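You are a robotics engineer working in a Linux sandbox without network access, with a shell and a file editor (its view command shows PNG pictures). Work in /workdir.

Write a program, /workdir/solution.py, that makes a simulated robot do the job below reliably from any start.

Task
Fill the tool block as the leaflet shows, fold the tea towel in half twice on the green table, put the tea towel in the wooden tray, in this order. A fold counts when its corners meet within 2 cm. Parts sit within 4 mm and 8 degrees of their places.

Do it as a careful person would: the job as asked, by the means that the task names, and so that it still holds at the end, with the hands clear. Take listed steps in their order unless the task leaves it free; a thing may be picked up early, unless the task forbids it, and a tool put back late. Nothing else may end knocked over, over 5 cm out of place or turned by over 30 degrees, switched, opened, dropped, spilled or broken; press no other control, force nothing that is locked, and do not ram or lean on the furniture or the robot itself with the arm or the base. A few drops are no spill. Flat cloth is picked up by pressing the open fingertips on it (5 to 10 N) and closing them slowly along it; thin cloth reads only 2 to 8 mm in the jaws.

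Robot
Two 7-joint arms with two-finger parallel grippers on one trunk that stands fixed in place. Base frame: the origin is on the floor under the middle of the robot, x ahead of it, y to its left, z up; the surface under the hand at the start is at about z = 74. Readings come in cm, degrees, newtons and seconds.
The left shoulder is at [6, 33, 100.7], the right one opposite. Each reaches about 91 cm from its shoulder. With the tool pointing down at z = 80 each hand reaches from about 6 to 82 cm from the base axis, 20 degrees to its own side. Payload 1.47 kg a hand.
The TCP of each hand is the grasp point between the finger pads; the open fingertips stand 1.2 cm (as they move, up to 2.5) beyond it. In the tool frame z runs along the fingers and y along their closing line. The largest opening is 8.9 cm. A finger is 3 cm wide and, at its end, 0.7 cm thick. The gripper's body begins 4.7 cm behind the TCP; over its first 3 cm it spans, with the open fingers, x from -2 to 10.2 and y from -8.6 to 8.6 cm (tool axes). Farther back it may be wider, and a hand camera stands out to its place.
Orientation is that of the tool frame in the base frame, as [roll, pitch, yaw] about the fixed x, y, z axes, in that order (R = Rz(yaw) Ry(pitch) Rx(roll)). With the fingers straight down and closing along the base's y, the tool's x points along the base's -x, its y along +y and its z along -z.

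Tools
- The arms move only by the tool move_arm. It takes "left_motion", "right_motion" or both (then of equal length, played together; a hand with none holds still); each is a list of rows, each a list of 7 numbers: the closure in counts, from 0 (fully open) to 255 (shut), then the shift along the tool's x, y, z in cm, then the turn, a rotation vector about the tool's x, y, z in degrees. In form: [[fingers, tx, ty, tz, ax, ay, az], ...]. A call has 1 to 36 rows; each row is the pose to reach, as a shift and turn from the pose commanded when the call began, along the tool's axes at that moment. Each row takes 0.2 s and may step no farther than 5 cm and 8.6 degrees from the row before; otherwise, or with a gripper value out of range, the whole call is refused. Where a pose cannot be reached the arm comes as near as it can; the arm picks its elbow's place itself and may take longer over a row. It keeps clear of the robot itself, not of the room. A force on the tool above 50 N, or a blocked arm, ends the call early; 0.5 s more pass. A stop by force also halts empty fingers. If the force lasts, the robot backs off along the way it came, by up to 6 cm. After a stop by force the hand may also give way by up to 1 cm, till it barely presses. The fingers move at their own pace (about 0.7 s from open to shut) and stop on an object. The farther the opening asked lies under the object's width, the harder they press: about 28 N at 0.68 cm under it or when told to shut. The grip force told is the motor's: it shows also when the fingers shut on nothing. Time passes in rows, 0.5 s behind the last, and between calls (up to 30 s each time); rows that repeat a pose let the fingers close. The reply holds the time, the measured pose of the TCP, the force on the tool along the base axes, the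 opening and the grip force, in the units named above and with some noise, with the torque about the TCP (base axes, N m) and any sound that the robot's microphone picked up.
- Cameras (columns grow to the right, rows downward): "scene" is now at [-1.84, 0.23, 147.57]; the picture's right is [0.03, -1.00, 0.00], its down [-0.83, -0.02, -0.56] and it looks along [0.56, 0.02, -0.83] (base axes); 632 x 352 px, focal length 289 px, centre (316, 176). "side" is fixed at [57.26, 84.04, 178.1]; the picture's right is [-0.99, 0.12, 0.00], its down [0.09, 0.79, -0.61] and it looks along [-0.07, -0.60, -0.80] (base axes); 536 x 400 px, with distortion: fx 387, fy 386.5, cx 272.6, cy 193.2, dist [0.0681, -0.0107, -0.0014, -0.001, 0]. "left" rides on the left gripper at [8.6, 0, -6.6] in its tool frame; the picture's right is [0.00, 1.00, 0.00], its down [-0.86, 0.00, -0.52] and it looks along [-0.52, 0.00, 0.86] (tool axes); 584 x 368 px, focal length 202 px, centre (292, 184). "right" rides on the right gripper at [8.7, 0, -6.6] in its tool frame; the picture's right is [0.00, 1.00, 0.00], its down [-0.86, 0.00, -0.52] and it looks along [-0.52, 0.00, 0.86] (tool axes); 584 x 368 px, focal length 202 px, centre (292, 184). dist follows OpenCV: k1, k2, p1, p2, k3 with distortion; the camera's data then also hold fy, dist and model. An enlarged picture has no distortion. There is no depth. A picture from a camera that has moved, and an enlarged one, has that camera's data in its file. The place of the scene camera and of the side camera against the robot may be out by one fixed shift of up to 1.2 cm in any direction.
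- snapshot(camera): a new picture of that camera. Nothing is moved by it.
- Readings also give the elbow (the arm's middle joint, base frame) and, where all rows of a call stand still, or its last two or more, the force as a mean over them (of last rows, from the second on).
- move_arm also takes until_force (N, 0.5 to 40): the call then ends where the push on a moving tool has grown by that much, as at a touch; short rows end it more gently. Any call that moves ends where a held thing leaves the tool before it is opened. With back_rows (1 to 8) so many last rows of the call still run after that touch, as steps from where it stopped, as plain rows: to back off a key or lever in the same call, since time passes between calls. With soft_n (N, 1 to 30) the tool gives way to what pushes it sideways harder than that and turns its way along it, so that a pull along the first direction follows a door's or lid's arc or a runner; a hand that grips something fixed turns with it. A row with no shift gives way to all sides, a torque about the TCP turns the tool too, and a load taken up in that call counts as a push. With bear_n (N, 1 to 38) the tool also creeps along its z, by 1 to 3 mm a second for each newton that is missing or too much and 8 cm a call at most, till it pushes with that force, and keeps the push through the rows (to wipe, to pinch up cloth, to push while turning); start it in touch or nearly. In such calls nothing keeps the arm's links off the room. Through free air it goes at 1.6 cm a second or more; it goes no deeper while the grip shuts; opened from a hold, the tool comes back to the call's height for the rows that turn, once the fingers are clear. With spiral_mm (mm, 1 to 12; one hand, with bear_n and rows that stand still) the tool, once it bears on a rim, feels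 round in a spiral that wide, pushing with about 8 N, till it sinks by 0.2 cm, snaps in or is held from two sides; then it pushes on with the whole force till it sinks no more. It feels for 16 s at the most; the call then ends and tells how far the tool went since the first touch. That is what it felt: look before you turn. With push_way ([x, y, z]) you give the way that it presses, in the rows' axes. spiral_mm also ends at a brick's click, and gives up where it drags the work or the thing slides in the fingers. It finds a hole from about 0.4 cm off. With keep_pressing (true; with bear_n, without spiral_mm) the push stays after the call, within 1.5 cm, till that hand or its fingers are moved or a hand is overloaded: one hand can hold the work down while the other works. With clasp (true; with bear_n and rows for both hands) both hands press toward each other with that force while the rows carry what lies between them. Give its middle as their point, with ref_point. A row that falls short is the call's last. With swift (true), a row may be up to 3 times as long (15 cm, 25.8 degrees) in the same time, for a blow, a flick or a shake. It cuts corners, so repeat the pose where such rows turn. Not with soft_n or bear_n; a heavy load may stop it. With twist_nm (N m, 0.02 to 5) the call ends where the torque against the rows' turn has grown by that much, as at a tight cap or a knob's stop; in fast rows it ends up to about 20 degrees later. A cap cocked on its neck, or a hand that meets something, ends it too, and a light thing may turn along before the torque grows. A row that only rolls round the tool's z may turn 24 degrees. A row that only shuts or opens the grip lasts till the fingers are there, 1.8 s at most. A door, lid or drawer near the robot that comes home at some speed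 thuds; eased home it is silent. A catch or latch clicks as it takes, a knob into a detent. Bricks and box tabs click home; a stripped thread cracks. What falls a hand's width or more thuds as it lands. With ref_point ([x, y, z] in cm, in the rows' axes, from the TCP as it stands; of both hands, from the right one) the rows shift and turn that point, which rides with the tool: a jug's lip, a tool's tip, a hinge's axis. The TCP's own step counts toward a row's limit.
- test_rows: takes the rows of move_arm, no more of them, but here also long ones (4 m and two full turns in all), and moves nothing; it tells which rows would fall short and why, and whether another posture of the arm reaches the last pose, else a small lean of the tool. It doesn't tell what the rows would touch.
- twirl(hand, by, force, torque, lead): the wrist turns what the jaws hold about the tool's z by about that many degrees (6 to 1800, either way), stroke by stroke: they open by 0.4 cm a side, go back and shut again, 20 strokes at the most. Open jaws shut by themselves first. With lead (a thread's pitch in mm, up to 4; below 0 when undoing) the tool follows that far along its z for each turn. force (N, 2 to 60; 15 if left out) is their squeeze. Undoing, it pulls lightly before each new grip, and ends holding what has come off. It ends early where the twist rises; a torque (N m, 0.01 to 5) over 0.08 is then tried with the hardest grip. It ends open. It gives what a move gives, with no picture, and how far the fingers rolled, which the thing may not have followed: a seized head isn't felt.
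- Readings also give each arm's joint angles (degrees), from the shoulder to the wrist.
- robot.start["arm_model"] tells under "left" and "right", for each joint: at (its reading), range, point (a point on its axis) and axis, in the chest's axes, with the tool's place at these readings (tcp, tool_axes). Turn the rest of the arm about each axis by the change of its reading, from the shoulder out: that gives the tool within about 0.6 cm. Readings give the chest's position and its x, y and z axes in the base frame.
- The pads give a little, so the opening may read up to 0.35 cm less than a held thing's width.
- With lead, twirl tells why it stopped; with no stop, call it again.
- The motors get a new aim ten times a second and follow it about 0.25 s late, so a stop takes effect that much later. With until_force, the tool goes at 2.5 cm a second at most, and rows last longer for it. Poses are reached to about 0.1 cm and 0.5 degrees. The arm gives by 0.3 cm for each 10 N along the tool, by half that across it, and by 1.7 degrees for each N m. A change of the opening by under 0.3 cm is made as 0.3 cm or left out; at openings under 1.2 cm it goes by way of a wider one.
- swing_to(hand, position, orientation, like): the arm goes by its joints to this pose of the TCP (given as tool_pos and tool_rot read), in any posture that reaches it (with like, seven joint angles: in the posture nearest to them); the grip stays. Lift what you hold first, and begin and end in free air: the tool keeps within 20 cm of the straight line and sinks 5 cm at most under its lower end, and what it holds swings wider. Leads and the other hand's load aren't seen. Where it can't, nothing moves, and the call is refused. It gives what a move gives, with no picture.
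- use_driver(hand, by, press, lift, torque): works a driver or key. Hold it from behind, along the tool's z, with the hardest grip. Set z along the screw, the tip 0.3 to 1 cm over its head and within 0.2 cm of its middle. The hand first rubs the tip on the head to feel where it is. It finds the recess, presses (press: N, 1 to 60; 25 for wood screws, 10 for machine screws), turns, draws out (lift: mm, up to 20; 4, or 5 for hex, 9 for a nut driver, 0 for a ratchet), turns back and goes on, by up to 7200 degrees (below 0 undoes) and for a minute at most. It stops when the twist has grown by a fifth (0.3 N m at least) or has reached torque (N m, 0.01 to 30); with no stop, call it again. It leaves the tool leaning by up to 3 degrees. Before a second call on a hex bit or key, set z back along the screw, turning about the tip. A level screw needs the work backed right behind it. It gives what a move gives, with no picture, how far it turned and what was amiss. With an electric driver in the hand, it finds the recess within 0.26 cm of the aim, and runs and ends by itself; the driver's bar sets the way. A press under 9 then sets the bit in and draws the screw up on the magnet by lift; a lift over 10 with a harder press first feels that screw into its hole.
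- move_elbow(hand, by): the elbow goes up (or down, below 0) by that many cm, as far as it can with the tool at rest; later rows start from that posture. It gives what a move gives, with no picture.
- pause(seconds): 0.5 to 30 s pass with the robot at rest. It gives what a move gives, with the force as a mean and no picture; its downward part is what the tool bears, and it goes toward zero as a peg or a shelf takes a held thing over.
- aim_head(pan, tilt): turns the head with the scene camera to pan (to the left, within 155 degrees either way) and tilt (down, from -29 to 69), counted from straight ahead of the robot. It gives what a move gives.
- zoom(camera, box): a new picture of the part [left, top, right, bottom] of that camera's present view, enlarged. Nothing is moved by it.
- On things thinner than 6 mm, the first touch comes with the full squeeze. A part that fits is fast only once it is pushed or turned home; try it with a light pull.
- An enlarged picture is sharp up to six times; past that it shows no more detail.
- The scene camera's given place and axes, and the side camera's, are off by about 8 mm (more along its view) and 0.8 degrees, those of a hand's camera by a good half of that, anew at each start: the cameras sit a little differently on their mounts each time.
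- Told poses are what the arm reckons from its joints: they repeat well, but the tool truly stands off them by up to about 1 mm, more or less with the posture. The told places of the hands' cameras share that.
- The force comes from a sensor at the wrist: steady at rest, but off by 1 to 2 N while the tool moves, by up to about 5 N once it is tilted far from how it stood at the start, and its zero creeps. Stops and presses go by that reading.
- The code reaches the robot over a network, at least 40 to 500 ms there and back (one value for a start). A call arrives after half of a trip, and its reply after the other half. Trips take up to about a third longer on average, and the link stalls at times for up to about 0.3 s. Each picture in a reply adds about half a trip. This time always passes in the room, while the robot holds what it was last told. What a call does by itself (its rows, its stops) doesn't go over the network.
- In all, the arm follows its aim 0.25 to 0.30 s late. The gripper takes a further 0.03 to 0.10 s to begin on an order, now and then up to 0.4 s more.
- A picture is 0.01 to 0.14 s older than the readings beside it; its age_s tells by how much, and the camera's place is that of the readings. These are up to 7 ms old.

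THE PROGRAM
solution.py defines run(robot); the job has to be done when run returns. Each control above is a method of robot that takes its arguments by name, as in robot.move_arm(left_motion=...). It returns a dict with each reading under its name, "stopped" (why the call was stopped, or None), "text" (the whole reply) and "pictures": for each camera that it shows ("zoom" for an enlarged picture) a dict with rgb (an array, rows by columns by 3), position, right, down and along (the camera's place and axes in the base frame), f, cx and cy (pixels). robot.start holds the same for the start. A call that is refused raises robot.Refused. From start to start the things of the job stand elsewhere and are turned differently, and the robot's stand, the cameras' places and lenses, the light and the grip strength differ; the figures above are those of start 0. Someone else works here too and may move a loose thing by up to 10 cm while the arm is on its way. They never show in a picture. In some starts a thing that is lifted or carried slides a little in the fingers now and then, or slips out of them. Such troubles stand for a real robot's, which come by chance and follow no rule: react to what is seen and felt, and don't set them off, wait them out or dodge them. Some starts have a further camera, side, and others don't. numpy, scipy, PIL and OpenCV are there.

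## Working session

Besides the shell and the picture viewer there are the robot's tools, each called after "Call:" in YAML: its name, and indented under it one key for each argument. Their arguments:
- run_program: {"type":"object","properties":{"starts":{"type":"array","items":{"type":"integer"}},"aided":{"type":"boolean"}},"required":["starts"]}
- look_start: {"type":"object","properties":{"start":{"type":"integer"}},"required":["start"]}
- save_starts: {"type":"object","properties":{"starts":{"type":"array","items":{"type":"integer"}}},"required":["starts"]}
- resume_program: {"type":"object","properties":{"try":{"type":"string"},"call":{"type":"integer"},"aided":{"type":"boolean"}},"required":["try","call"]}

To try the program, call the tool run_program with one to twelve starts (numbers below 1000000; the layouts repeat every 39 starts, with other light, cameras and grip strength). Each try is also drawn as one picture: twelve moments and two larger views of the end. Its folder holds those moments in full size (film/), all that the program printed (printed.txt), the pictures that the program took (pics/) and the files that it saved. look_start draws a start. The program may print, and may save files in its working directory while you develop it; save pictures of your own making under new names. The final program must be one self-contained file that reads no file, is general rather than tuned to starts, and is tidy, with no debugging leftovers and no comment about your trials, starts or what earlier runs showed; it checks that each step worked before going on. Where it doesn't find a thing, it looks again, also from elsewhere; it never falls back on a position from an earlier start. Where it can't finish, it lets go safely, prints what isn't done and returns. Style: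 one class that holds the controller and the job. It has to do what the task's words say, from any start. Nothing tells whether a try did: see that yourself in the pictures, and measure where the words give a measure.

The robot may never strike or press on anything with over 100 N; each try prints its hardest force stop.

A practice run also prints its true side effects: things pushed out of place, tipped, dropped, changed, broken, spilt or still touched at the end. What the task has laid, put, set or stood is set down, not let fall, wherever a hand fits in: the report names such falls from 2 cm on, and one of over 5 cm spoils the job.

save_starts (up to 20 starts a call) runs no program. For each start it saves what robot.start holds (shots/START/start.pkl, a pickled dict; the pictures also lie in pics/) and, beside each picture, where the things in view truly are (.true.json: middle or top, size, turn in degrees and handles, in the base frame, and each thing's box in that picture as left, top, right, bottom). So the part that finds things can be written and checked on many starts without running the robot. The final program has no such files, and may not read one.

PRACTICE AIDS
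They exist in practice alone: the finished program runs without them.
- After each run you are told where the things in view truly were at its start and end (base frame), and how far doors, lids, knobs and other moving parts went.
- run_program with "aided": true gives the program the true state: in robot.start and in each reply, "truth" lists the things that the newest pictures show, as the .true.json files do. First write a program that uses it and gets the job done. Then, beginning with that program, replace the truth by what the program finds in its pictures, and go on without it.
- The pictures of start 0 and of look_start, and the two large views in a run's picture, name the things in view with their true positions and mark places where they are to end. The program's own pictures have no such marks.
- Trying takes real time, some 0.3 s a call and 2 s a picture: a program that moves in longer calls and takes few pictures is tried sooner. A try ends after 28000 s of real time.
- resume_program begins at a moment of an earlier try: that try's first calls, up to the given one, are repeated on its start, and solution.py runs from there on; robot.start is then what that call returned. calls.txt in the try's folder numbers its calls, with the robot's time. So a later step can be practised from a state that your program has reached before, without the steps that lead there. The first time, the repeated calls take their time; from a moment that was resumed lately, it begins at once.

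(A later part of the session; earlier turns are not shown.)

```bash
cd /workdir; cat src/c_find.py
```

```text
# ------------------------------------------------------------------------------- finding things

def find_table(pic):
    """The table's near edge (x) and right edge (y); None for one that the picture doesn't show."""
    free = top_view(pic, pic.free, 0.0) > 0.99
    green = ndimage.binary_opening((top_view(pic, colour_map(pic, "green"), 0.0) > 0.5) & free, iterations=2)
    edges = []
    for axis, places in ((1, GRID[:, 0, 0]), (0, GRID[0, :, 1])):
        first = int(np.argmax(green.sum(axis=axis) * CELL > 12))
        beyond = np.take(free, max(first - 8, 0), axis=1 - axis) & np.take(green, first + 2, axis=1 - axis, mode="clip")
        edges.append(places[first] - CELL / 2 if first > 8 and beyond.sum() * CELL > 8 else None)
    return edges


def match_rim(pic, colour, inner, outer, pose, stages):
    """The pose near the given one at which a thing's inner points show its colour and the outer ones don't.

    Each point is given in one or more versions, of which the least like counts. Each stage of the
    search has a reach and a step in x, y and yaw, and a blur. Gives the pose and its score.
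    """
    best = 0
    for reach, step, blur in stages:
        soft = cv2.GaussianBlur(colour_map(pic, colour), (0, 0), blur * pic.f / 50)
        xs, ys, yaws = (m + np.arange(-r, r + 0.01, s) for m, r, s in zip(pose, reach, step))
        spots, best = np.array(list(product(xs, ys, [0.0])))[:, None, None], -1
        for yaw in yaws:
            a, b = (project(pic, place((0, 0, yaw), own) + spots) for own in (inner, outer))
            seen = np.minimum(sample(pic.free, a), sample(pic.free, b)).min(axis=1) > 0.99
            score = ((sample(soft, a).min(axis=1) - sample(soft, b).min(axis=1)) * seen).mean(axis=1)
            if score.max() > best:
                best, pose = score.max(), np.r_[spots[score.argmax(), 0, 0, :2], yaw]
    return pose, best


def leaflet_points():
    depth, width, height = LEAFLET_SIZE
    return np.array([(x * depth / 2, y * width / 2, (1 - abs(x)) * height) for x in (-1, 0, 1) for y in (-1, 1)])


def find_leaflet(pic, near_edge):
    """The pose of the leaflet, which stands like a roof, by the rim of its front."""
    depth, _, height = LEAFLET_SIZE

    def front(y, up):
        return -depth / 2 * (1 - up / height), y, up

    across, ups = np.linspace(-20, 20, 13), np.linspace(1.5, 11, 6)
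    inner = [front(y, 0.5) for y in across] + [front(s * 20.6, z) for s in (-1, 1) for z in ups]
    outer = [(-depth / 2 - 0.7, y, 0) for y in across] + [front(s * 21.6, z) for s in (-1, 1) for z in ups]
    stages = ((22, 34, 30), (1.2, 1.5, 4), 0.8), ((1.6, 2.4, 5), (0.2, 0.3, 0.7), 0.2)
    pose, score = match_rim(pic, "paper", [inner], [outer], (near_edge + 54, 22, 0), stages)
    face = project(pic, place(pose, [front(y, z) for y in across for z in (2, 5, 8, 11)]))
    seen = sample(pic.free, face) > 0.99
    if seen.sum() < 15 or sample(colour_map(pic, "green"), face)[seen].mean() > 0.15:
        return None, 0
    return (pose, score) if score > 0.3 else (None, 0)


def search_block(pic, allowed):
    """The rough pose of the block anywhere in the picture, by its rings."""
    wood = top_view(pic, colour_map(pic, "wood") * pic.free, BLOCK_SIZE[2])
    cells = np.argwhere(cv2.blur(wood, (28, 28))[::2, ::2] > 0.22) * 2
    cells = cells[allowed(GRID[tuple(cells.T)])]
    if not len(cells):
        return None
    responses = {}
    for colour in (*TOOLS, "white"):
        radius = np.hypot(*np.mgrid[-12:13, -12:13]) * CELL - (KIND[colour].ring - 0.25)
        ring, round_it = abs(radius) < 0.3, abs(radius - 0.85) < 0.3
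        view = top_view(pic, colour_map(pic, colour) * pic.free, BLOCK_SIZE[2])
        response = cv2.filter2D(view, -1, ring / ring.sum() - round_it / round_it.sum())
        responses[colour] = ndimage.maximum_filter(np.clip(response, 0, 0.5), 3)
    best, pose = 0.9, None
    for yaw in range(0, 360, 3):
        score = 0
        for colour, response in responses.items():
            spots = cells + (turn(Z, yaw) @ HOLES[colour])[:2] / CELL
            score = score + sample(response, spots[:, ::-1])
        if score.max() > best:
            best, pose = score.max(), np.r_[GRID[tuple(cells[score.argmax()])], yaw]
    return pose


def fit_block(pic, pose, reaches=(0.6, 0.3, 0.12, 0.06)):
    """The block's pose and its height error from its rings; None where too few of them fit."""
    angles = np.arange(0, 360, 10)
    own = np.concatenate([arc_outline(HOLES[c], np.eye(3), KIND[c].ring, angles) for c in KIND], axis=1)
    other = 0.5 * (1 - colour_map(pic, "wood")) * (1 - colour_map(pic, "green"))
    maps = [np.maximum(colour_map(pic, colour), other) for colour in KIND]

    def model(x):
        outline = own @ turn(Z, x[2]).T
        outline[0] += (x[0], x[1], TABLE + x[3])
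        return outline

    def inside(pixels):
        return np.concatenate([sample(m, p) for m, p in zip(maps, np.split(pixels, len(maps)))])

    x, found = fit_outline(pic, model, np.r_[pose[:3], 0], (0.5, 0.5, 3, 0.15), reaches, inside)
    shown = sample(pic.free, project(pic, model(x)[0])) > 0.99
    rings = found.reshape(len(KIND), -1).sum(axis=1)
    bands = []
    for colour in (*TOOLS, "white"):
        pixels = project(pic, place(x, arc_outline(HOLES[colour], np.eye(3), KIND[colour].ring - 0.2, angles)[0]))
        pixels = pixels[sample(pic.free, pixels) > 0.99]
        if len(pixels) > 7:
            bands.append(sample(colour_map(pic, colour), pixels).mean() > 0.2)
    needed = 0.3 * shown.sum() if (rings >= 12).sum() >= 3 else max(0.6 * shown.sum(), 40)
    return x if found.sum() > needed and sum(bands) >= min(2, len(bands) / 2) else None


def search_tray(pic, block):
    """The rough pose of the tray, if the picture shows all of it."""
    wood = top_view(pic, colour_map(pic, "wood") * pic.free, TRAY_SIZE[2] / 2) > 0.5
    if block is not None:
        wood &= ~within_footprint(block, BLOCK_SIZE, GRID, 2.0)
    for points in blobs(ndimage.binary_opening(ndimage.binary_closing(wood, iterations=2), iterations=5), 350):
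        pose, length, width = bounding_box(points)
        if -1 < length - TRAY_SIZE[0] < 4 and -1 < width - TRAY_SIZE[1] < 4:
            return pose
    return None


def tray_corners(pose):
    return place(pose, box_corners(TRAY_SIZE)[[0, 4, 6, 2]])


def fit_tray(pic, pose, reach):
    """The tray's pose within reach of the given one, from what shows of its rim, and its score."""
    corners = tray_corners((0, 0, 0)) - TABLE * Z
    inner, outer = ([outline_of(corners, grow)[1::2] + up * Z for up in (0, TRAY_SIZE[2])] for grow in (-0.5, 0.5))
    stages = ((reach, reach, 2 * reach), (1, 1, 4), 1.5), ((1, 1, 4), (0.2, 0.2, 1), 1.0)
    return match_rim(pic, "wood", inner, outer, pose, stages)


def towel_points(pic, allowed, height=0.1):
    """The cells of GRID that the towel covers, known by its pale ground and red stripes."""
    stripes = top_view(pic, colour_map(pic, "stripe") * pic.free, height)
    cloth = (top_view(pic, colour_map(pic, "paper") * pic.free, height) + stripes > 0.5) & allowed(GRID)
    cloth = ndimage.binary_opening(ndimage.binary_fill_holes(ndimage.binary_closing(cloth)), iterations=7)
    for points in blobs(cloth, 150):
        cells = tuple(np.round((points - GRID[0, 0]) / CELL).astype(int).T)
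        if 0.06 < stripes[cells].mean() < 0.7:
            return points
    return None


def find_towel(pic, allowed):
    """The pose of the open towel, and how far what is seen of it falls short of its size."""
    points = towel_points(pic, allowed)
    if points is None:
        return None, 0
    pose, *size = bounding_box(points)
    return pose, 1 + abs(size - TOWEL_SIZE).sum()


def towel_corners(pic, allowed, height):
    """The corners of the towel's outline (near right, far right, far left, near left), if all of it shows."""
    points = towel_points(pic, allowed, height)
    if points is None:
        return None
    pose = bounding_box(points)[0]
    pose[2] = wrap(pose[2], 90)
    own = (points - pose[:2]) @ turn(Z, pose[2])[:2, :2]
    half, corners = abs(own).max(axis=0), []
    for signs in ((-1, -1), (1, -1), (1, 1), (-1, 1)):
        out = own * signs
        corner = half
        for _ in range(3):
            beside = [abs(out[:, 1 - k] - corner[1 - k] + 2.2) < 0.6 for k in range(2)]
            if not all(map(np.any, beside)):
                return None
            corner = np.array([out[beside[k], k].max() for k in range(2)])
        corners.append(np.r_[corner * signs, 0])
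    corners = place(pose, corners)
    return corners if (sample(pic.free, project(pic, outline_of(corners, 0.8))) > 0.99).mean() > 0.93 else None


def outline_of(corners, grow):
    """Points along the sides of a level quadrangle that is grown by so much."""
    grown = corners + grow * sum(unit(corners - np.roll(corners, k, axis=0)) for k in (-1, 1))
    return np.concatenate([np.linspace(a, b, 20, endpoint=False) for a, b in zip(grown, np.roll(grown, -1, axis=0))])


def towel_lies_at(pic, corners, tolerance):
    """Whether the picture shows no bare table within these corners of the towel."""
    inner = project(pic, outline_of(corners, -tolerance))
    shown = sample(pic.free, inner) > 0.99
    return (sample(colour_map(pic, "green"), inner)[shown] > 0.5).sum() <= 0.12 * shown.sum()


def folds_of(corners, tolerance):
    """How often a towel with this outline is folded; None if its corners don't meet."""
    sides = np.linalg.norm(corners - np.roll(corners, -1, axis=0), axis=1)
    misses = abs(np.roll(sides, int(sides[0] < sides[1])) - np.tile(FOLDED_SIZES, 2)).max(axis=1)
    return int(misses.argmin()) if misses.min() < tolerance else None


def find_tool(pic, colour, allowed):
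    """A lying tool as (foot, axis), from its handle and the stem that leaves it."""
    match = colour_map(pic, colour)
    mask = ndimage.binary_closing(top_view(pic, match * pic.free, TOOL.radius) > 0.4, iterations=2)
    for points in blobs(ndimage.binary_opening(mask), 6.0)[:6]:
        pose, length, width = bounding_box(points)
        if not (6.8 < length < 11.5 and 0.9 < width < 3.4 and allowed(pose[:2])):
            continue

        def handle(x):
            axis = turn(Z, x[2]) @ X
            return np.array([x[0], x[1], TABLE + TOOL.radius]) - axis * TOOL.handle / 2, axis

        def model(x):
            return cylinder_outline(pic.origin, *handle(x), TOOL.outline, TOOL.handle, np.linspace(0.5, 8, 16))

        x, found = fit_outline(pic, model, pose, (0.5, 0.5, 5), (0.6, 0.25, 0.1), lambda p: sample(match, p))
        if found[:32].mean() < 0.5 or found[32:].mean() < 0.15:
            continue
        stems = []
        for yaw in (x[2], x[2] + 180):
            foot, axis = handle(np.r_[x[:2], yaw])
            line = foot + np.linspace(9.3, 11.2, 8)[:, None] * axis
            across = 0.55 * np.cross(Z, axis)
            middle, left, right = (sample(pic.log, project(pic, line + k * across)) for k in (0, -1, 1))
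            contrast = np.minimum(np.linalg.norm(middle - left, axis=1), np.linalg.norm(middle - right, axis=1))
            head = project(pic, foot + np.linspace(12, 13.6, 5)[:, None] * axis)
            shown = sample(pic.free, project(pic, line)) > 0.99
            stems.append(np.median(contrast * shown) * (1.2 - sample(colour_map(pic, "green"), head).mean()))
        if max(stems) > 0.06 and max(stems) > 2 * min(stems):
            return handle(np.r_[x[:2], x[2] + 180 * np.argmax(stems)])
    return None


def standing_vials(pic, match, ground, middles):
    """How well a standing vial fits with its cap over each of the middles: scores, feet and axes."""
    away = unit((middles - pic.origin) * (1, 1, 0))
    frames = np.stack([away, np.cross(Z, away), np.tile(Z, (len(away), 1))], axis=1)

    def mean(image, own):
        return sample(image, project(pic, middles[:, None] + np.array(own, float) @ frames)).mean(axis=1)

    top = [(0, 0, 6), (1, 0, 6), (-1, 0, 6), (0, 1, 6), (0, -1, 6), (-1.35, 0, 5.4)]
    rim = [(2.0, 0, 6), (1.4, 1.4, 6), (1.4, -1.4, 6), (0, 2, 6), (0, -2, 6)]
    body = [(-1.3, y, z) for y in (-0.4, 0.4) for z in (0.8, 2, 3.2)]
    around = [(0, y, z) for y in (-2.2, 2.2) for z in (0.3, 3, 5.5)] + [(-2.4, y, 0) for y in (-1, 0, 1)]
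    scores = (mean(match, top) * (1 - 0.7 * mean(match, rim)) * (1 - 0.8 * mean(colour_map(pic, "green"), body))
              * np.minimum(1, 0.1 + 1.5 * mean(ground, around)) * (1 - 0.7 * mean(match, around)))
    return scores, middles, frames[:, 2]


def facing(pic, middles, axes):
    """For lying vials, the rows: along the axis away from the camera, across it, and toward the camera."""
    axes = axes * np.sign(((middles - pic.origin) * axes).sum(axis=-1, keepdims=True) + 1e-9)
    across = unit(np.cross(axes, middles - pic.origin))
    return np.stack([axes, across, np.cross(axes, across)], axis=-2)


def lying_vials(pic, match, ground, middles):
    """The same for a vial that lies over each of the middles, whichever way it points."""
    axes = np.tile([turn(Z, yaw) @ X for yaw in range(0, 180, 15)], (len(middles), 1))
    middles = np.repeat(middles + VIAL.radius * Z, 12, axis=0)
    body = np.array([(0.5, 0, 0), (2.4, -1.1, 0), (2.4, 1.1, 0), (2.3, 0, 1), (2.7, 0, 1.2)])
    around = np.array([(0, 2, 0), (2.4, -1.65, 0), (2.4, 1.65, 0), (3.2, 0, 1.4), (3.6, 0, 1.4)])
    pixels = project(pic, middles[:, None] + np.vstack([body, -body, around, -around]) @ facing(pic, middles, axes))
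    (inner, outer), (bare, _), (_, clear) = (sample(image, pixels).reshape(-1, 2, 10).mean(axis=2).T
                                             for image in (match, colour_map(pic, "green"), ground))
    scores = np.sqrt(inner) * (1 - bare) * (1 - outer) * np.minimum(1, 0.1 + 1.2 * clear)
    return scores, middles - axes * VIAL.length / 2, axes


def neck_marks(pic, feet, axes):
    """How plainly pale vials at these poses show a dark neck in a body that no stripe crosses."""
    across, angles = unit(np.cross(axes, pic.origin - feet)), np.radians(np.linspace(-55, 55, 5))[:, None]
    ring = VIAL.filling * (np.cos(angles) * np.cross(across, axes)[:, None] + np.sin(angles) * across[:, None])
    bands = feet[:, None] + np.array((0.5, 1.5, 2.5, 3.4, 5.3, 4.35))[:, None] * axes[:, None]
    pixels = project(pic, bands[:, :, None] + ring[:, None])
    red, green, _ = np.moveaxis(sample(pic.log, pixels), -1, 0)
    dark = np.clip((np.minimum(red[:, 3], red[:, 4]) - red[:, 5]) / (0.5 - 0.25 * axes[:, 2:]), 0, 1).mean(axis=1)
    even = np.clip((0.085 - (red - green).std(axis=(1, 2))) / 0.035, 0, 1)
    return dark * even * sample(colour_map(pic, "colourless") * pic.free, pixels).mean(axis=(1, 2))


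def vial_surface(pic, foot, axis, places, spread):
    """The pixels of bands round a lying vial, at these places along it, on its upper side toward the camera."""
    up = unit(facing(pic, foot, axis)[2] + 0.5 * Z)
    ring = np.array([turn(axis, angle) @ up for angle in np.linspace(-spread, spread, 9)])
    return project(pic, foot + VIAL.filling * ring + np.multiply.outer(places, axis)[:, None])


def neck_contrast(pic, foot, axis):
    """How plainly the empty glass shows between a lying vial's filling and its cap."""
    filling, neck, cap = sample(pic.log, vial_surface(pic, foot, axis, (3.0, 4.3, 5.4), 65))
    return np.percentile(np.minimum(*(np.linalg.norm(neck - other, axis=1) for other in (filling, cap))), 65)


def vial_colours(pic, foot, axis, shade=0.0):
    """The vials' colours that match this one's upper side, best first, with so much more shade or glare allowed."""
    if axis[2] > 0.7:
        pixels = project(pic, foot + list(product((-0.7, 0, 0.7), (-0.7, 0, 0.7), [VIAL.length])))
    else:
        pixels = vial_surface(pic, foot, axis, (1, 2, 3, 5.4), 25)
    matches = {colour: sample(colour_map(pic, colour, shade), pixels).mean() for colour in VIALS}
    return sorted((colour for colour in VIALS if matches[colour] > 0.35), key=matches.get, reverse=True)


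def likeness(pic, colour):
    """How well each pixel matches a part; a vial's glass may look like anything but the table."""
    if KIND[colour] is TOOL:
        return colour_map(pic, colour)
    glass = np.maximum(0.7 * colour_map(pic, "colourless"), 0.55 * (1 - colour_map(pic, "green")))
    return np.maximum(colour_map(pic, colour), glass)


def fit_vial(pic, colour, foot, axis):
    """The vial on the table near this pose: the share of its outline that fits, its foot and its axis."""
    middle = foot + axis * VIAL.length / 2

    def pose(x):
        turned = turn(Z, x[2]) @ axis
        return middle + (x[0], x[1], 0) - turned * VIAL.length / 2, turned

    x, found = fit_outline(pic, lambda x: part_outline(pic.origin, colour, *pose(x)), np.zeros(3), (0.5, 0.5, 8),
                           (0.55, 0.4, 0.2, 0.1), partial(sample, likeness(pic, colour)))
    return np.mean([found[:12].mean(), found[12:27].mean(), found[-15:].mean(), found[-15:].mean()]), *pose(x)


def fit_lying_vial(pic, colour, foot, axis):
    """The same for a lying vial, whose cap is at either end; it counts for less than a standing one."""
    both = [fit_vial(pic, colour, foot, axis), fit_vial(pic, colour, foot + VIAL.length * axis, -axis)]
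    necks = [neck_contrast(pic, *fit[1:]) for fit in both]
    merits = [fit[0] + 0.8 * neck / (sum(necks) + 0.05) for fit, neck in zip(both, necks)]
    share, foot, axis = both[np.argmax(merits)]
    return share - 0.12 if abs(merits[0] - merits[1]) > 0.15 and max(necks) > 0.1 else 0, foot, axis


def vial_guesses(pic, colour, lying, allowed, stray):
    """The two likeliest poses of a standing or a lying vial, as (score, colour, foot, axis).

    A stray one may also be on the towel, where a pale one shows only by its neck.
    """
    match, ground, every = colour_map(pic, colour) * pic.free, colour_map(pic, "green"), 1 + lying
    if stray and colour not in PALE:
        ground = ground + 0.5 * (colour_map(pic, "paper") + colour_map(pic, "stripe"))
    view = cv2.blur(top_view(pic, match, VIAL.radius if lying else VIAL.length), (7, 7))
    spots = GRID[::every, ::every][view[::every, ::every] > 0.45]
    reach = 3 * (pic.origin[2] - TABLE - VIAL.length)
    spots = spots[allowed(spots) & (np.linalg.norm(spots - pic.origin[:2], axis=1) < reach)]
    if not len(spots):
        return
    middles = np.c_[spots, np.full(len(spots), TABLE)]
    scores, feet, axes = (lying_vials if lying else standing_vials)(pic, match, ground, middles)
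    if stray and colour in PALE:
        if lying:
            scores, feet, axes = np.r_[scores, scores], np.r_[feet, feet + VIAL.length * axes], np.r_[axes, -axes]
        scores = np.maximum(scores, neck_marks(pic, feet, axes))
    for _ in range(2):
        best = scores.argmax()
        yield scores[best], colour, feet[best], axes[best]
        scores[np.linalg.norm(feet - feet[best] + 3 * (axes - axes[best]), axis=1) < 2.5] = 0


def find_vials(pic, allowed, strays):
    """The vials in the picture as {colour: (foot, axis)}; the strays among them may have fallen over."""
    fits = []
    for lying, fit, colours in ((False, fit_vial, VIALS), (True, fit_lying_vial, strays)):
        tried = []
        guesses = [guess for colour in colours for guess in vial_guesses(pic, colour, lying, allowed, colour in strays)]
        for score, colour, foot, axis in sorted(guesses, key=lambda item: -item[0]):
            if score > 0.4 and all(norm(foot + 3 * axis - middle) > 0.6 for middle in tried):
                tried.append(foot + 3 * axis)
                share, foot, axis = fit(pic, colour, foot, axis)
                fits.append(((score + share) * (share > 0.3), foot, axis))
    found = {}
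    for merit, foot, axis in sorted(fits, key=lambda item: -item[0]):
        colours, sight = vial_colours(pic, foot, axis), unit(foot + 3 * axis - pic.origin)
        apart = all(norm(np.cross(f + 3 * a - pic.origin, sight)) > 1.8 for f, a in found.values())
        if merit > 1.2 and colours and apart:
            found.setdefault(colours[0], (foot, axis))
    return found


def shows_bare_table(pic, colour, foot, axis):
    """Whether the picture plainly shows the table where the part should be."""
    heights = (2, 4, 6) if KIND[colour] is TOOL else (4.9, 5.4, 5.9)
    pixels = project(pic, foot + np.outer(heights, axis))
    return sample(colour_map(pic, "green") * pic.free, pixels).min() > 0.7 and norm(foot - pic.origin) < 55


def shows_part(pic, colour, foot, axis):
    """Whether the picture shows the part's colour where its handle or cap should be."""
    heights = np.linspace(4.2, 7.8, 7) if KIND[colour] is TOOL else np.linspace(5.2, 6.2, 5)
    pixels = project(pic, foot + np.outer(heights, axis))
    shown = sample(pic.free, pixels) > 0.99
    return shown.sum() > 1 and sample(colour_map(pic, colour), pixels)[shown].mean() > 0.35


def find_again(pic, colour, foot, axis):
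    """A part that is expected close to this pose, as (foot, axis); None if its outline doesn't show there."""
    foot, axis, share = fit_part(pic, colour, foot, axis, np.array([X, Z, Y]), (0.5, 0.01, 0.5, 5))
    plain = colour in vial_colours(pic, foot, axis, 0.25) if colour in VIALS else shows_part(pic, colour, foot, axis)
    return (foot, axis) if share > 0.4 and plain else None


def part_outline(eye, colour, foot, axis):
    if KIND[colour] is TOOL:
        return cylinder_outline(eye, foot, axis, TOOL.outline, TOOL.handle, np.linspace(0.4, 8, 20))
    filling = cylinder_outline(eye, foot + 0.28 * axis, axis, VIAL.filling, 3.6, np.linspace(0.3, 3.3, 6))[:, :-15]
    neck = foot + axis * (VIAL.length - VIAL.cap)
    cap = cylinder_outline(eye, neck, axis, VIAL.cap_radius, VIAL.cap, (0.3, 0.6, 0.9), span=85)
    return np.concatenate([filling, cap], axis=1)


def fit_part(pic, colour, foot, axis, axes, spread, reaches=(0.5, 0.25, 0.12, 0.06)):
    """The foot and axis of a part near the given ones, and the share of its outline that fits.

    The part may be shifted along the three axes and turned about the second, by about spread.
    """
    pivot = 6.8 if KIND[colour] is TOOL else 4.2

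    def pose(x):
        turned = turn(axes[:, 1], x[3]) @ axis
        return foot + axes @ x[:3] + pivot * (axis - turned), turned

    x, found = fit_outline(pic, lambda x: part_outline(pic.origin, colour, *pose(x)), np.zeros(4), spread,
                           reaches, partial(sample, likeness(pic, colour)))
    return (*pose(x), found.mean())
```

```bash
cd /workdir; grep -h "mounts" runs/*/log.txt | awk '{$1="";$2="";$3="";print}' | sort -u | wc -l; for d in runs/10*_start* runs/07*_start*; do echo -n "$d "; grep -h "mounts" $d/log.txt 2>/dev/null| head -1 | cut -d']' -f2-3; echo; done | grep mounts | awk '{k=$0; sub(/^[^ ]* /,"",k); if(!(k in s)){s[k]=1; print}}' | tail -60
```

```text
66
runs/108_start27321  mounts [ 0.55  0.02  0.39  0.   -0.03 -0.44] [-0.41 -0.25 -0.4  -0.   -0.   -0.27
runs/108_start27380  mounts [-0.03 -0.39  0.57  0.    0.03  0.28] [ 0.12 -0.25  0.4   0.01  0.   -0.02
runs/108_start27382  mounts [ 0.08 -0.06  0.5   0.02 -0.    0.45] [-0.08 -0.07  0.35 -0.03  0.07  0.36
runs/108_start27384  mounts [ 0.15  0.09 -1.03 -0.02 -0.02  0.12] [ 0.21 -0.23 -0.36 -0.01  0.03 -0.22
runs/108_start27388  mounts [-0.13 -0.14  0.75 -0.05  0.03 -0.11] [-0.13  0.36 -0.64 -0.01 -0.02  0.01
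runs/108_start27389  mounts [ 0.02  0.11  0.08 -0.   -0.05 -0.33] [-0.54  0.04 -0.55  0.01  0.05  1.2 
runs/108_start27391  mounts [ 0.12  0.06  0.51 -0.03 -0.01  0.1 ] [ 0.03 -0.06 -0.02  0.    0.03  0.24
runs/108_start27399  mounts [-0.3  -0.04 -0.13  0.01 -0.01 -0.05] [ 0.23  0.1  -0.1  -0.01  0.02 -0.05
runs/108_start27412  mounts [ 0.15  0.34 -0.14 -0.01 -0.02  0.05] [ 0.22  0.15 -0.12  0.02 -0.03 -0.21
runs/108_start27413  mounts [-0.35  0.25  0.28  0.01 -0.01 -0.24] [ 0.37 -0.66 -0.23 -0.02 -0.03  0.08
runs/108_start27414  mounts [-0.03  0.06  0.55  0.   -0.05 -0.01] [ 0.03 -0.18  0.32 -0.03 -0.03  0.09
runs/108_start27416  mounts [ 0.49 -0.2   0.37  0.02  0.02  0.01] [-0.12  0.1   0.32  0.01  0.01  0.19
runs/071_start27302  mounts [-0.24 -0.38  0.79 -0.04 -0.01 -0.18] [ 0.06  0.51 -0.46  0.01 -0.01 -0.43
runs/071_start27307  mounts [ 0.44 -0.54  0.04  0.01 -0.03 -0.34] [ 0.2   0.49 -0.01 -0.    0.02 -0.53
runs/071_start27309  mounts [-0.09  0.39 -0.44 -0.   -0.05 -0.37] [-0.01  0.08  1.18 -0.05  0.01  0.11
runs/071_start27312  mounts [ 0.18  0.17 -0.53 -0.02  0.04  0.06] [-0.23  0.1   0.04  0.01 -0.04 -0.05
runs/071_start27316  mounts [-0.65 -0.56  0.01 -0.03  0.02 -0.11] [ 0.01 -0.04  0.77 -0.   -0.02  0.19
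runs/071_start27318  mounts [-0.32 -0.06  0.42 -0.02  0.05  0.07] [-0.13 -0.49  0.54 -0.    0.03 -0.37
runs/071_start27322  mounts [-0.08  0.75  0.21  0.04  0.01  0.09] [ 0.25  0.32 -0.01  0.02 -0.01  0.16
runs/071_start27325  mounts [-0.16  0.28  0.24 -0.01 -0.05 -0.22] [-0.58  0.04  0.17 -0.01 -0.   -0.19
runs/071_start27326  mounts [-0.16 -0.05  0.07 -0.01  0.    0.26] [-0.31 -0.21  0.67 -0.02 -0.03  0.09
runs/071_start27330  mounts [-0.37  0.58  0.19 -0.    0.03  0.22] [-0.17  0.67  0.37  0.   -0.04  0.36
runs/071_start27331  mounts [ 0.66  0.21 -0.25  0.02 -0.04 -0.54] [ 0.24  0.23 -0.23  0.    0.03  0.11
runs/071_start27337  mounts [-0.11  0.24  0.3  -0.   -0.03  0.09] [ 0.06 -0.42 -0.09  0.    0.02 -0.15
runs/073_start27317  mounts [ 0.05 -0.33 -0.09  0.01 -0.03  0.2 ] [ 0.32 -0.26  0.48  0.   -0.02  0.05
runs/073_start27319  mounts [-0.46  0.58  0.4   0.04  0.03  0.09] [ 0.43 -0.03  0.92  0.03 -0.03 -0.26
runs/073_start27320  mounts [ 0.45  0.26  0.02  0.01 -0.07 -0.08] [-0.48  0.13  0.05 -0.   -0.01  0.13
runs/073_start27321  mounts [ 0.55  0.02  0.39  0.   -0.03 -0.44] [-0.41 -0.25 -0.4  -0.    0.   -0.27
runs/073_start27323  mounts [-0.64  0.37  0.09 -0.02  0.03  0.14] [ 0.2   0.25  0.71  0.03  0.   -0.2 
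runs/073_start27324  mounts [-0.29  0.05  0.49 -0.02  0.02  0.27] [-0.53  0.05  0.61  0.01  0.08 -0.09
runs/073_start27327  mounts [ 0.26  0.31 -0.37  0.04 -0.    0.08] [-0.27  0.08  0.96  0.   -0.01 -0.15
runs/073_start27328  mounts [ 0.2  -0.06  0.48 -0.04  0.01 -0.02] [-0.16  0.61  0.49  0.    0.01  0.04
runs/073_start27329  mounts [ 0.3   0.1   0.43 -0.01  0.    0.07] [-0.37  0.05 -0.2   0.01  0.03  0.19
runs/073_start27332  mounts [ 0.12  0.42 -0.41 -0.01 -0.01 -0.49] [ 0.12 -0.72 -0.13 -0.02  0.02  0.05
runs/073_start27333  mounts [-0.04  0.77 -0.16 -0.02  0.   -0.1 ] [-0.17 -0.29  0.03 -0.02  0.02 -0.26
runs/073_start27334  mounts [ 0.07  0.05  0.96 -0.02  0.02  0.06] [ 0.46 -0.25  1.13 -0.03 -0.02 -0.26
runs/074_start27301  mounts [ 0.2   0.35  0.69 -0.02  0.04  0.72] [-0.06 -0.57  0.81 -0.    0.03  0.26
runs/074_start27304  mounts [ 0.23 -0.32  0.01 -0.02 -0.03  0.17] [ 0.06  0.11 -0.27  0.02  0.   -0.3 
runs/074_start27310  mounts [ 0.    0.44 -0.61 -0.   -0.03 -0.37] [ 0.06 -0.09  0.59 -0.01  0.05 -0.02
runs/074_start27313  mounts [-0.31  0.6  -0.55  0.   -0.01 -0.22] [-0.06 -0.38 -1.07 -0.   -0.02 -0.11
runs/074_start27319  mounts [-0.46  0.58  0.4   0.04  0.04  0.08] [ 0.43 -0.03  0.92  0.03 -0.03 -0.25
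runs/074_start27321  mounts [ 0.55  0.02  0.39 -0.   -0.03 -0.45] [-0.41 -0.25 -0.4  -0.   -0.   -0.27
runs/074_start27326  mounts [-0.16 -0.05  0.07 -0.01  0.    0.27] [-0.31 -0.21  0.67 -0.02 -0.03  0.09
runs/074_start27335  mounts [ 0.09 -0.17 -0.95  0.01  0.    0.03] [ 0.38 -0.12 -0.1  -0.    0.03  0.12
runs/074_start27336  mounts [ 0.35 -0.3   0.33 -0.05 -0.02  0.13] [-0.56  0.13  0.91 -0.01  0.04 -0.32
runs/074_start27338  mounts [-0.08  0.24  0.55  0.02 -0.02  0.1 ] [0.05 0.13 0.13 0.01 0.02 0.03
```

```bash
cd /workdir; ls runs/108_start27389/pics | head -20; head -30 runs/108_start27389/calls.txt | cut -c1-160; head -12 runs/108_start27389/log.txt | cut -c1-220; cat dev/rec.py
```

```text
000_left.json
000_left.png
000_right.json
000_right.png
000_scene.json
000_scene.png
000_side.json
000_side.png
002_zoom.json
002_zoom.png
004_zoom.json
004_zoom.png
008_left.json
008_left.png
012_right.json
012_right.png
015_left.json
015_left.png
019_right.json
019_right.png
1 0.9 s move_arm
2 1.0 s zoom
3 2.0 s move_arm
4 2.1 s zoom
5 7.7 s move_arm
6 9.7 s move_arm
7 9.8 s snapshot
8 12.9 s move_arm
9 16.0 s move_arm
10 16.1 s snapshot
11 21.1 s move_arm
12 21.2 s snapshot
13 26.1 s move_arm
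14 28.6 s move_arm
15 28.7 s snapshot
16 33.6 s move_arm
17 35.9 s swing_to
18 38.5 s move_arm
19 39.7 s move_arm
20 39.8 s snapshot
21 41.8 s move_arm
22 44.7 s move_arm
23 47.2 s move_arm
24 48.4 s move_arm
25 49.5 s move_arm
26 50.5 s move_arm
27 52.2 s move_arm
28 52.2 s snapshot
29 54.9 s move_arm
30 55.0 s snapshot
[15 p6 t29] mounts [ 0.02  0.11  0.08 -0.   -0.05 -0.33] [-0.54  0.04 -0.55  0.01  0.05  1.2 ] missing set()
[15 p6 t29] survey grey err [-0.71 -0.37  0.  ] yaw -94.0 tilt 0
[15 p6 t29] survey white err [-0.61 -0.29  0.  ] yaw -22.0 tilt 0
[15 p6 t29] pick pink left  yaw 93 lean -47 open 3.4
[17 p6 t36]  swing left [-0.  1. -0.  0.  2. -1. -1.]
[20 p7 t40]  hover err [0.02 0.07 0.05] yaw -177.0 tilt 90
[28 p8 t52]  load [-0.02  0.    0.  ] err [-0.05  0.05  0.03] yaw -177.0 tilt 90
[32 p10 t59]  load [-0.02 -0.02  0.03] err [ 0.11 -0.04  0.11] yaw 101.0 tilt 0
[37 p11 t68]  PUSH [-0.07  0.09 -2.66]
[38 p11 t70]  let go at [0.09 0.05 0.08]
[40 p11 t73]  seated err [ 0.07 -0.07  0.  ] yaw 101.0 tilt 0 dyaw 0
[40 p11 t73] pick yellow left  yaw 93 lean -47 open 2.8
import sys,pickle
sys.path.insert(0,'/workdir/dev'); from build import source
exec(source())
np.set_printoptions(precision=2,suppress=True,linewidth=200)
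LEN = dict(red=15.2, blue=14.2, yellow=14.2, purple=14.8, pink=15.0)
TNAME = {c: ('little ' + n if c in TOOLS else n) for c, n in NAMES.items()}
LENS={}
def recs(d):
    R=pickle.load(open(f'runs/{d}/recs.pkl','rb'))
    for r in R[:2]:
        h=r['hand']; A=Rotation.from_euler('xyz',r['reading'][h+'_tool_rot'],degrees=True).as_matrix(); LENS[d,h]=(np.array(r['raw']['position'])-r['reading'][h+'_tool_pos'])@A
    return {(r['n'] if i>1 else -i):r for i,r in enumerate(R)}
def job(d,r):
    i=int(d.split('start')[1])%39
    j=Job(Record(Refused=KeyError,start=pickle.load(open(f'shots/{i}/start.pkl','rb')))); j.reading=r['reading']; j.lens={h:LENS[d,h] for h in HANDS}; j.mount[r['hand']]=r['mount']
    j.load=pickle.loads(r['load']); j.seen=pickle.loads(r['seen']); j.seated=r['seated']
    for k,v in r.get('extra',{}).items(): setattr(j,k,pickle.loads(v))
    raw={**r['raw'],'rgb':cv2.imdecode(r['raw']['rgb'],1)}; pic=j.picture(r['hand'],raw); pic.raw=raw['rgb']
    return j,pic
def true_part(r,c):
    t=r['truth'][TNAME[c]]
    if t['tilt']>45:
        u=turn(Z,t['yaw']-90)@X; return t['centre']-u*LEN.get(c,6)/2+Z*.05*(c in TOOLS),u
    return t['centre']-Z*LEN.get(c,6)/2,Z
def crop(pic,centre,half,k,marks=()):
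    u,v=np.round(centre).astype(int); M=np.array([[k,0,k*(half-u)],[0,k,k*(half-v)]],float)
    im=cv2.warpAffine(pic.raw,M,(2*half*k,2*half*k),flags=cv2.INTER_CUBIC)
    for pts,col in marks:
        for p in project(pic,pts): cv2.circle(im,tuple(np.round((M@[*p,1])*16).astype(int)),16,col,-1,cv2.LINE_AA,4)
    return im
def show(ims,cols=3):
    h=max(i.shape[0] for i in ims); w=max(i.shape[1] for i in ims)
    ims=[cv2.copyMakeBorder(i,0,h-i.shape[0],0,w-i.shape[1],0) for i in ims]; ims+=[0*ims[0]]*(-len(ims)%cols)
    cv2.imwrite('view/a.png',np.vstack([np.hstack(ims[i:i+cols]) for i in range(0,len(ims),cols)])[...,::-1])
import glob,json
def loadpic(d,n):
    f=glob.glob(f'runs/{d}/pics/{int(n):03d}_*.png')[0]; j=json.load(open(f[:-3]+'json')); j['rgb']=cv2.imread(f)[...,::-1].copy()
    pic=develop(j,np.array(j['position']),np.zeros(6)); pic.raw=j['rgb']; return pic
def handpose(pic):
    a=np.radians(31.2); own=np.array([[0,1,0],[-np.cos(a),0,-np.sin(a)],[-np.sin(a),0,np.cos(a)]]); R=pic.axes.T@own
    return pic.origin-R@(8.6,0,-6.6),R
```

```bash
cd /workdir; sed -n 1,245p src/e_job.py
```

```text
# -------------------------------------------------------------------------------------- the job

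class Job:
    """The controller of both arms, what they have seen on the table, and the steps of the job.

    A step that finds that it didn't work raises RuntimeError; the job then looks and tries anew.
    """

    def __init__(self, robot):
        self.robot, self.reading = robot, robot.start
        self.arms = {hand: arm_chain(robot.start, hand) for hand in HANDS}
        self.opening = {hand: self.width(hand) for hand in HANDS}
        self.lens = {hand: (robot.start["pictures"][hand]["position"] - self.pose(hand)[0]) @ self.pose(hand)[1]
                     for hand in HANDS}
        self.mount = {hand: np.zeros(6) for hand in HANDS}
        self.balance = dict.fromkeys(HANDS)
        self.load = dict.fromkeys(HANDS)
        self.seen = {}
        self.seated, self.offered = set(), set()  # parts in their holes, and those that have been over them
        self.failures = Counter()
        self.unreached = Counter()  # how often a hand has found no way to a part
        self.viewpoints, self.leads = viewpoints(), []  # where to look from; the leads come first
        self.unfound = set()
        self.hindered = set()
        self.spine = 90.0  # where the towel's second fold faces
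        self.tray_moved = np.zeros(3)
        self.troubles = (RuntimeError, robot.Refused, LookupError, ValueError, cv2.error)

    # ---------------------------------------------------------------------- readings and motion

    def pose(self, hand):
        axes = Rotation.from_euler("xyz", self.reading[f"{hand}_tool_rot"], degrees=True).as_matrix()
        return np.array(self.reading[f"{hand}_tool_pos"]), axes

    def joints(self, hand):
        return np.radians([self.reading[f"{hand}_joint angles"]])

    def width(self, hand):
        return self.reading[f"{hand}_width"]

    def send(self, paths, **options):
        """One call of move_arm, with a row for each pose of the hands' paths."""
        motions = {}
        for hand, path in paths.items():
            position, axes = self.pose(hand)
            openings = np.broadcast_to(self.opening[hand], len(path))
            motions[f"{hand}_motion"] = [
                [round(255 * (1 - min(opening / FULL_OPENING, 1))), *((p - position) @ axes).tolist(),
                 *np.degrees(turn_between(axes, r) @ axes).tolist()] for (p, r), opening in zip(path, openings)]
            self.opening[hand] = float(openings[-1])
        self.reading = self.robot.move_arm(**motions, **options)
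        self.check_loads()
        return self.reading["stopped"]

    def check_loads(self):
        """Notices by the opening when a load is gone, or has slid so far that it hangs by its cap or stem."""
        for hand, load in self.load.items():
            if load and self.width(hand) < 0.25:
                self.load[hand] = None
                self.lose(load.colour, self.pose(hand)[0])
                raise RuntimeError(f"the {NAMES[load.colour]} slipped out of the fingers")
            if load and not load.hangs and self.width(hand) < load.gripped - 0.17:
                load.foot, load.hangs = load.foot - KIND[load.colour].slide * load.axis, True
                raise RuntimeError(f"the {NAMES[load.colour]} has slid far in the fingers")

    def move(self, hand, poses, step=4.0, **options):
        """Goes through the poses in straight lines; gives the reason if it was stopped."""
        path = [self.pose(hand)]
        for pose in poses:
            if norm(pose[0] - path[-1][0]) > 0.02 or norm(turn_between(path[-1][1], pose[1])) > 0.002:
                path += between(path[-1], pose, step, 6.5) + [pose]
        for first in range(1, len(path), 22):
            rows = path[first:first + 22]
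            if self.send({hand: rows + rows[-1:]}, **options):
                return self.reading["stopped"]
        return None

    def glide(self, ways, step, **options):
        """Takes the hands through their poses together without a halt; gives the reason if it was stopped."""
        paths = {hand: [self.pose(hand)] for hand in ways}
        for poses in zip(*ways.values()):
            count = max(len(between(paths[hand][-1], pose, step, 6.5)) for hand, pose in zip(ways, poses))
            for hand, pose in zip(ways, poses):
                paths[hand] += between(paths[hand][-1], pose, step, 6.5, count)
        for first in range(1, max(map(len, paths.values())), 35):
            rows = {hand: path[first:first + 35] for hand, path in paths.items()}
            if self.send({hand: path + path[-1:] for hand, path in rows.items()}, **options):
                return self.reading["stopped"]
        return None

    def go(self, hand, poses, step=4.0, **options):
        """A move that has to get there."""
        stopped = self.move(hand, poses, step, **options)
        position, axes = self.pose(hand)
        if stopped or norm(position - poses[-1][0]) > 0.7 or norm(turn_between(axes, poses[-1][1])) > 0.05:
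            if not options:
                self.hindered.add(hand)
            raise RuntimeError(f"the {hand} hand didn't get through ({stopped or 'it fell short'})")

    def set_opening(self, hand, opening):
        if abs(opening - self.opening[hand]) > 0.01:
            self.opening[hand] = opening
            self.send({hand: [self.pose(hand)]})

    def obstacles(self, hand, without=()):
        """What this hand has to keep clear of."""
        bodies = [solid((60, 0, TABLE - 20), np.eye(3), (200, 200, 20), -0.3)]
        if "near edge" in self.seen:
            bodies.append(solid((self.where("near edge") + TABLE_SIZE[0] + 20, 0, 120), np.eye(3), (20, 200, 80)))
        if "right edge" in self.seen:
            bodies.append(solid((60, self.where("right edge") - 20, 120), np.eye(3), (200, 20, 80), 1.0))
        for name, size, margin in (("block", BLOCK_SIZE, 0.0), ("tray", TRAY_SIZE, 1.0)):
            if name in self.seen and name not in without:
                pose = self.where(name)
                bodies.append(solid(place(pose, Z * size[2] / 2), turn(Z, pose[2]), size / 2, margin))
        if "leaflet" in self.seen:
            pose, (depth, width, height) = self.where("leaflet"), LEAFLET_SIZE
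            for side in (-1, 1):
                axes = turn(Z, pose[2]) @ turn(Y, -side * np.degrees(np.arctan2(depth / 2, height)))
                half = (0.1, width / 2 + 0.7, np.hypot(depth / 2, height) / 2)
                bodies.append(solid(place(pose, (side * depth / 4, 0, height / 2)), axes, half, 0.7))
        for colour in KIND.keys() - set(without):
            if colour in self.seated:
                bodies += part_solids(colour, self.seat(colour), turn(Z, self.where("block")[2]))
            elif colour in self.seen:
                foot, axis = self.where(colour)
                bodies += part_solids(colour, foot, frame_along(axis), 0.1)
        if "other arm" in without:
            return bodies
        other = OTHER[hand]
        position, axes = self.pose(other)
        bodies.append(solid(position + axes @ (3, 0, -8), axes, (8, 8.6, 10.5), 2.0))
        links = link_points(self.arms[other], self.joints(other))[0]
        return bodies + [solid(point, np.eye(3), (0, 0, 0), LINK_RADIUS + 2) for point in links[2:]]

    def path_is_safe(self, hand, path, bodies):
        """Whether the arm's links stay clear along a joint path, or at least come little nearer."""
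        links = link_points(self.arms[hand], path)
        needed = min(LINK_RADIUS, clearance(links[:1], bodies, LINK_RADIUS) - 0.3)
        return clearance(links, bodies, LINK_RADIUS) >= needed

    def good_postures(self, hand, poses, bodies):
        """Joint angles at the first pose from which the arm can follow the others, best first."""
        arm = self.arms[hand]

        def merit(path):
            return ease(arm, path) - 2 * abs(path[0] - self.joints(hand)).max()

        for path in sorted(postures(arm, poses), key=merit, reverse=True):
            if clearance(link_points(arm, path), bodies, LINK_RADIUS + 1) > LINK_RADIUS + 0.7:
                yield path[0]

    def can_follow(self, hand, poses, without=()):
        bodies = self.obstacles(hand, [*without, "other arm"])
        return next(self.good_postures(hand, poses, bodies), None) is not None

    def route_to(self, hand, goal, then, bodies):
        """A clear route to the goal that lets the arm go on through then, and the ease of it all."""
        start = self.pose(hand)
        for route in islice(free_routes(start, goal, self.width(hand), bodies, self.load[hand]), 6):
            for path in follow(self.arms[hand], self.joints(hand), [start, *route]):
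                for onward in follow(self.arms[hand], path[-1:], [goal, *then]):
                    if self.path_is_safe(hand, np.vstack([path, onward]), bodies):
                        return route, ease(self.arms[hand], onward)
        return None, -np.inf

    def travel(self, hand, goal, then=(), watch=None):
        """Takes the hand to the goal through free air, in a posture that can go on through then.

        watch is called while the hand is still well short of the goal.
        """
        bodies = self.obstacles(hand)
        route, merit = self.route_to(hand, goal, then, bodies)
        if route and merit < 45 and not self.load[hand]:
            best = max((ease(self.arms[hand], path) for path in postures(self.arms[hand], [goal, *then])), default=0)
            wanting = merit < best - 15
        else:
            wanting = route is None
        if wanting or hand in self.hindered:
            self.hindered.discard(hand)
            self.change_posture(hand, goal, then, bodies)
            route = self.route_to(hand, goal, then, bodies)[0]
        if route is None:
            self.back_off(hand)
            raise RuntimeError(f"the {hand} hand has no clear way")
        step = 3.0 if self.load[hand] else 4.5
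        if watch:
            first, route = split_route([self.pose(hand), *route], 15)
            self.go(hand, first, step)
            watch()
        self.go(hand, route, step)

    def back_off(self, hand):
        """Draws a hand that is down among the things gently back along its fingers."""
        position, axes = self.pose(hand)
        if position[2] < TABLE + 20:
            self.move(hand, [(position - 4 * axes[:, 2] + Z, axes)], 0.5, until_force=6)

    def change_posture(self, hand, goal, then, bodies):
        """Brings the arm, high above the table, into a posture that suits the goal, if need be by a plain one."""
        start = self.pose(hand)
        for spot in (perch(start), shifted(start, max(TABLE + 24 - start[0][2], 0) * Z)):
            route = self.route_to(hand, spot, (), bodies)[0]
            if route:
                self.go(hand, route, 4.5)
                if not self.swing_for(hand, goal, then, bodies):
                    self.swing_for(hand, (np.array([46, 20 * self.arms[hand].side, TABLE + 30]), DOWN), (), bodies)
                    self.swing_for(hand, goal, then, bodies)
                return

    def swing_for(self, hand, goal, then, bodies):
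        """Swings the arm to a perch from which it can go to the goal and on; tells whether it found a safe way."""
        arm, width, load = self.arms[hand], self.width(hand), self.load[hand]
        for shift in ((0, 0, 0), (3, 12 * arm.side, 0), (9, 0, -5)):
            rest = shifted(perch(goal), shift)
            for route in islice(free_routes(rest, goal, width, bodies, load), 3):
                for posture in self.good_postures(hand, [rest, *route, *then], bodies):
                    line = np.linspace(self.joints(hand)[0], posture, 25)
                    poses = list(zip(*forward(arm, line)[:2]))
                    if self.path_is_safe(hand, line, bodies) and hand_clearance(poses, width, bodies, load) > 2:
                        self.swing(hand, rest, posture)
                        return True
        return False

    def swing(self, hand, pose, posture):
        angles = Rotation.from_matrix(pose[1]).as_euler("xyz", degrees=True)
        self.reading = self.robot.swing_to(hand=hand, position=pose[0].tolist(), orientation=angles.tolist(),
                                           like=np.degrees(posture).tolist())
        if self.reading["stopped"]:
            raise RuntimeError(f"the {hand} arm was stopped in its swing ({self.reading['stopped']})")

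    def park(self, hand):
        side = self.arms[hand].side
        spot = np.array([34.0, 48.0 if side > 0 else -36.0, TABLE + 30])
        if norm(self.pose(hand)[0] - spot) > 1:
            self.travel(hand, (spot, hand_axes(30 * side)))

    # ----------------------------------------------------------------------------------- looking

    def eye(self, hand):
        position, axes = self.pose(hand)
        return position + axes @ self.lens[hand]
```

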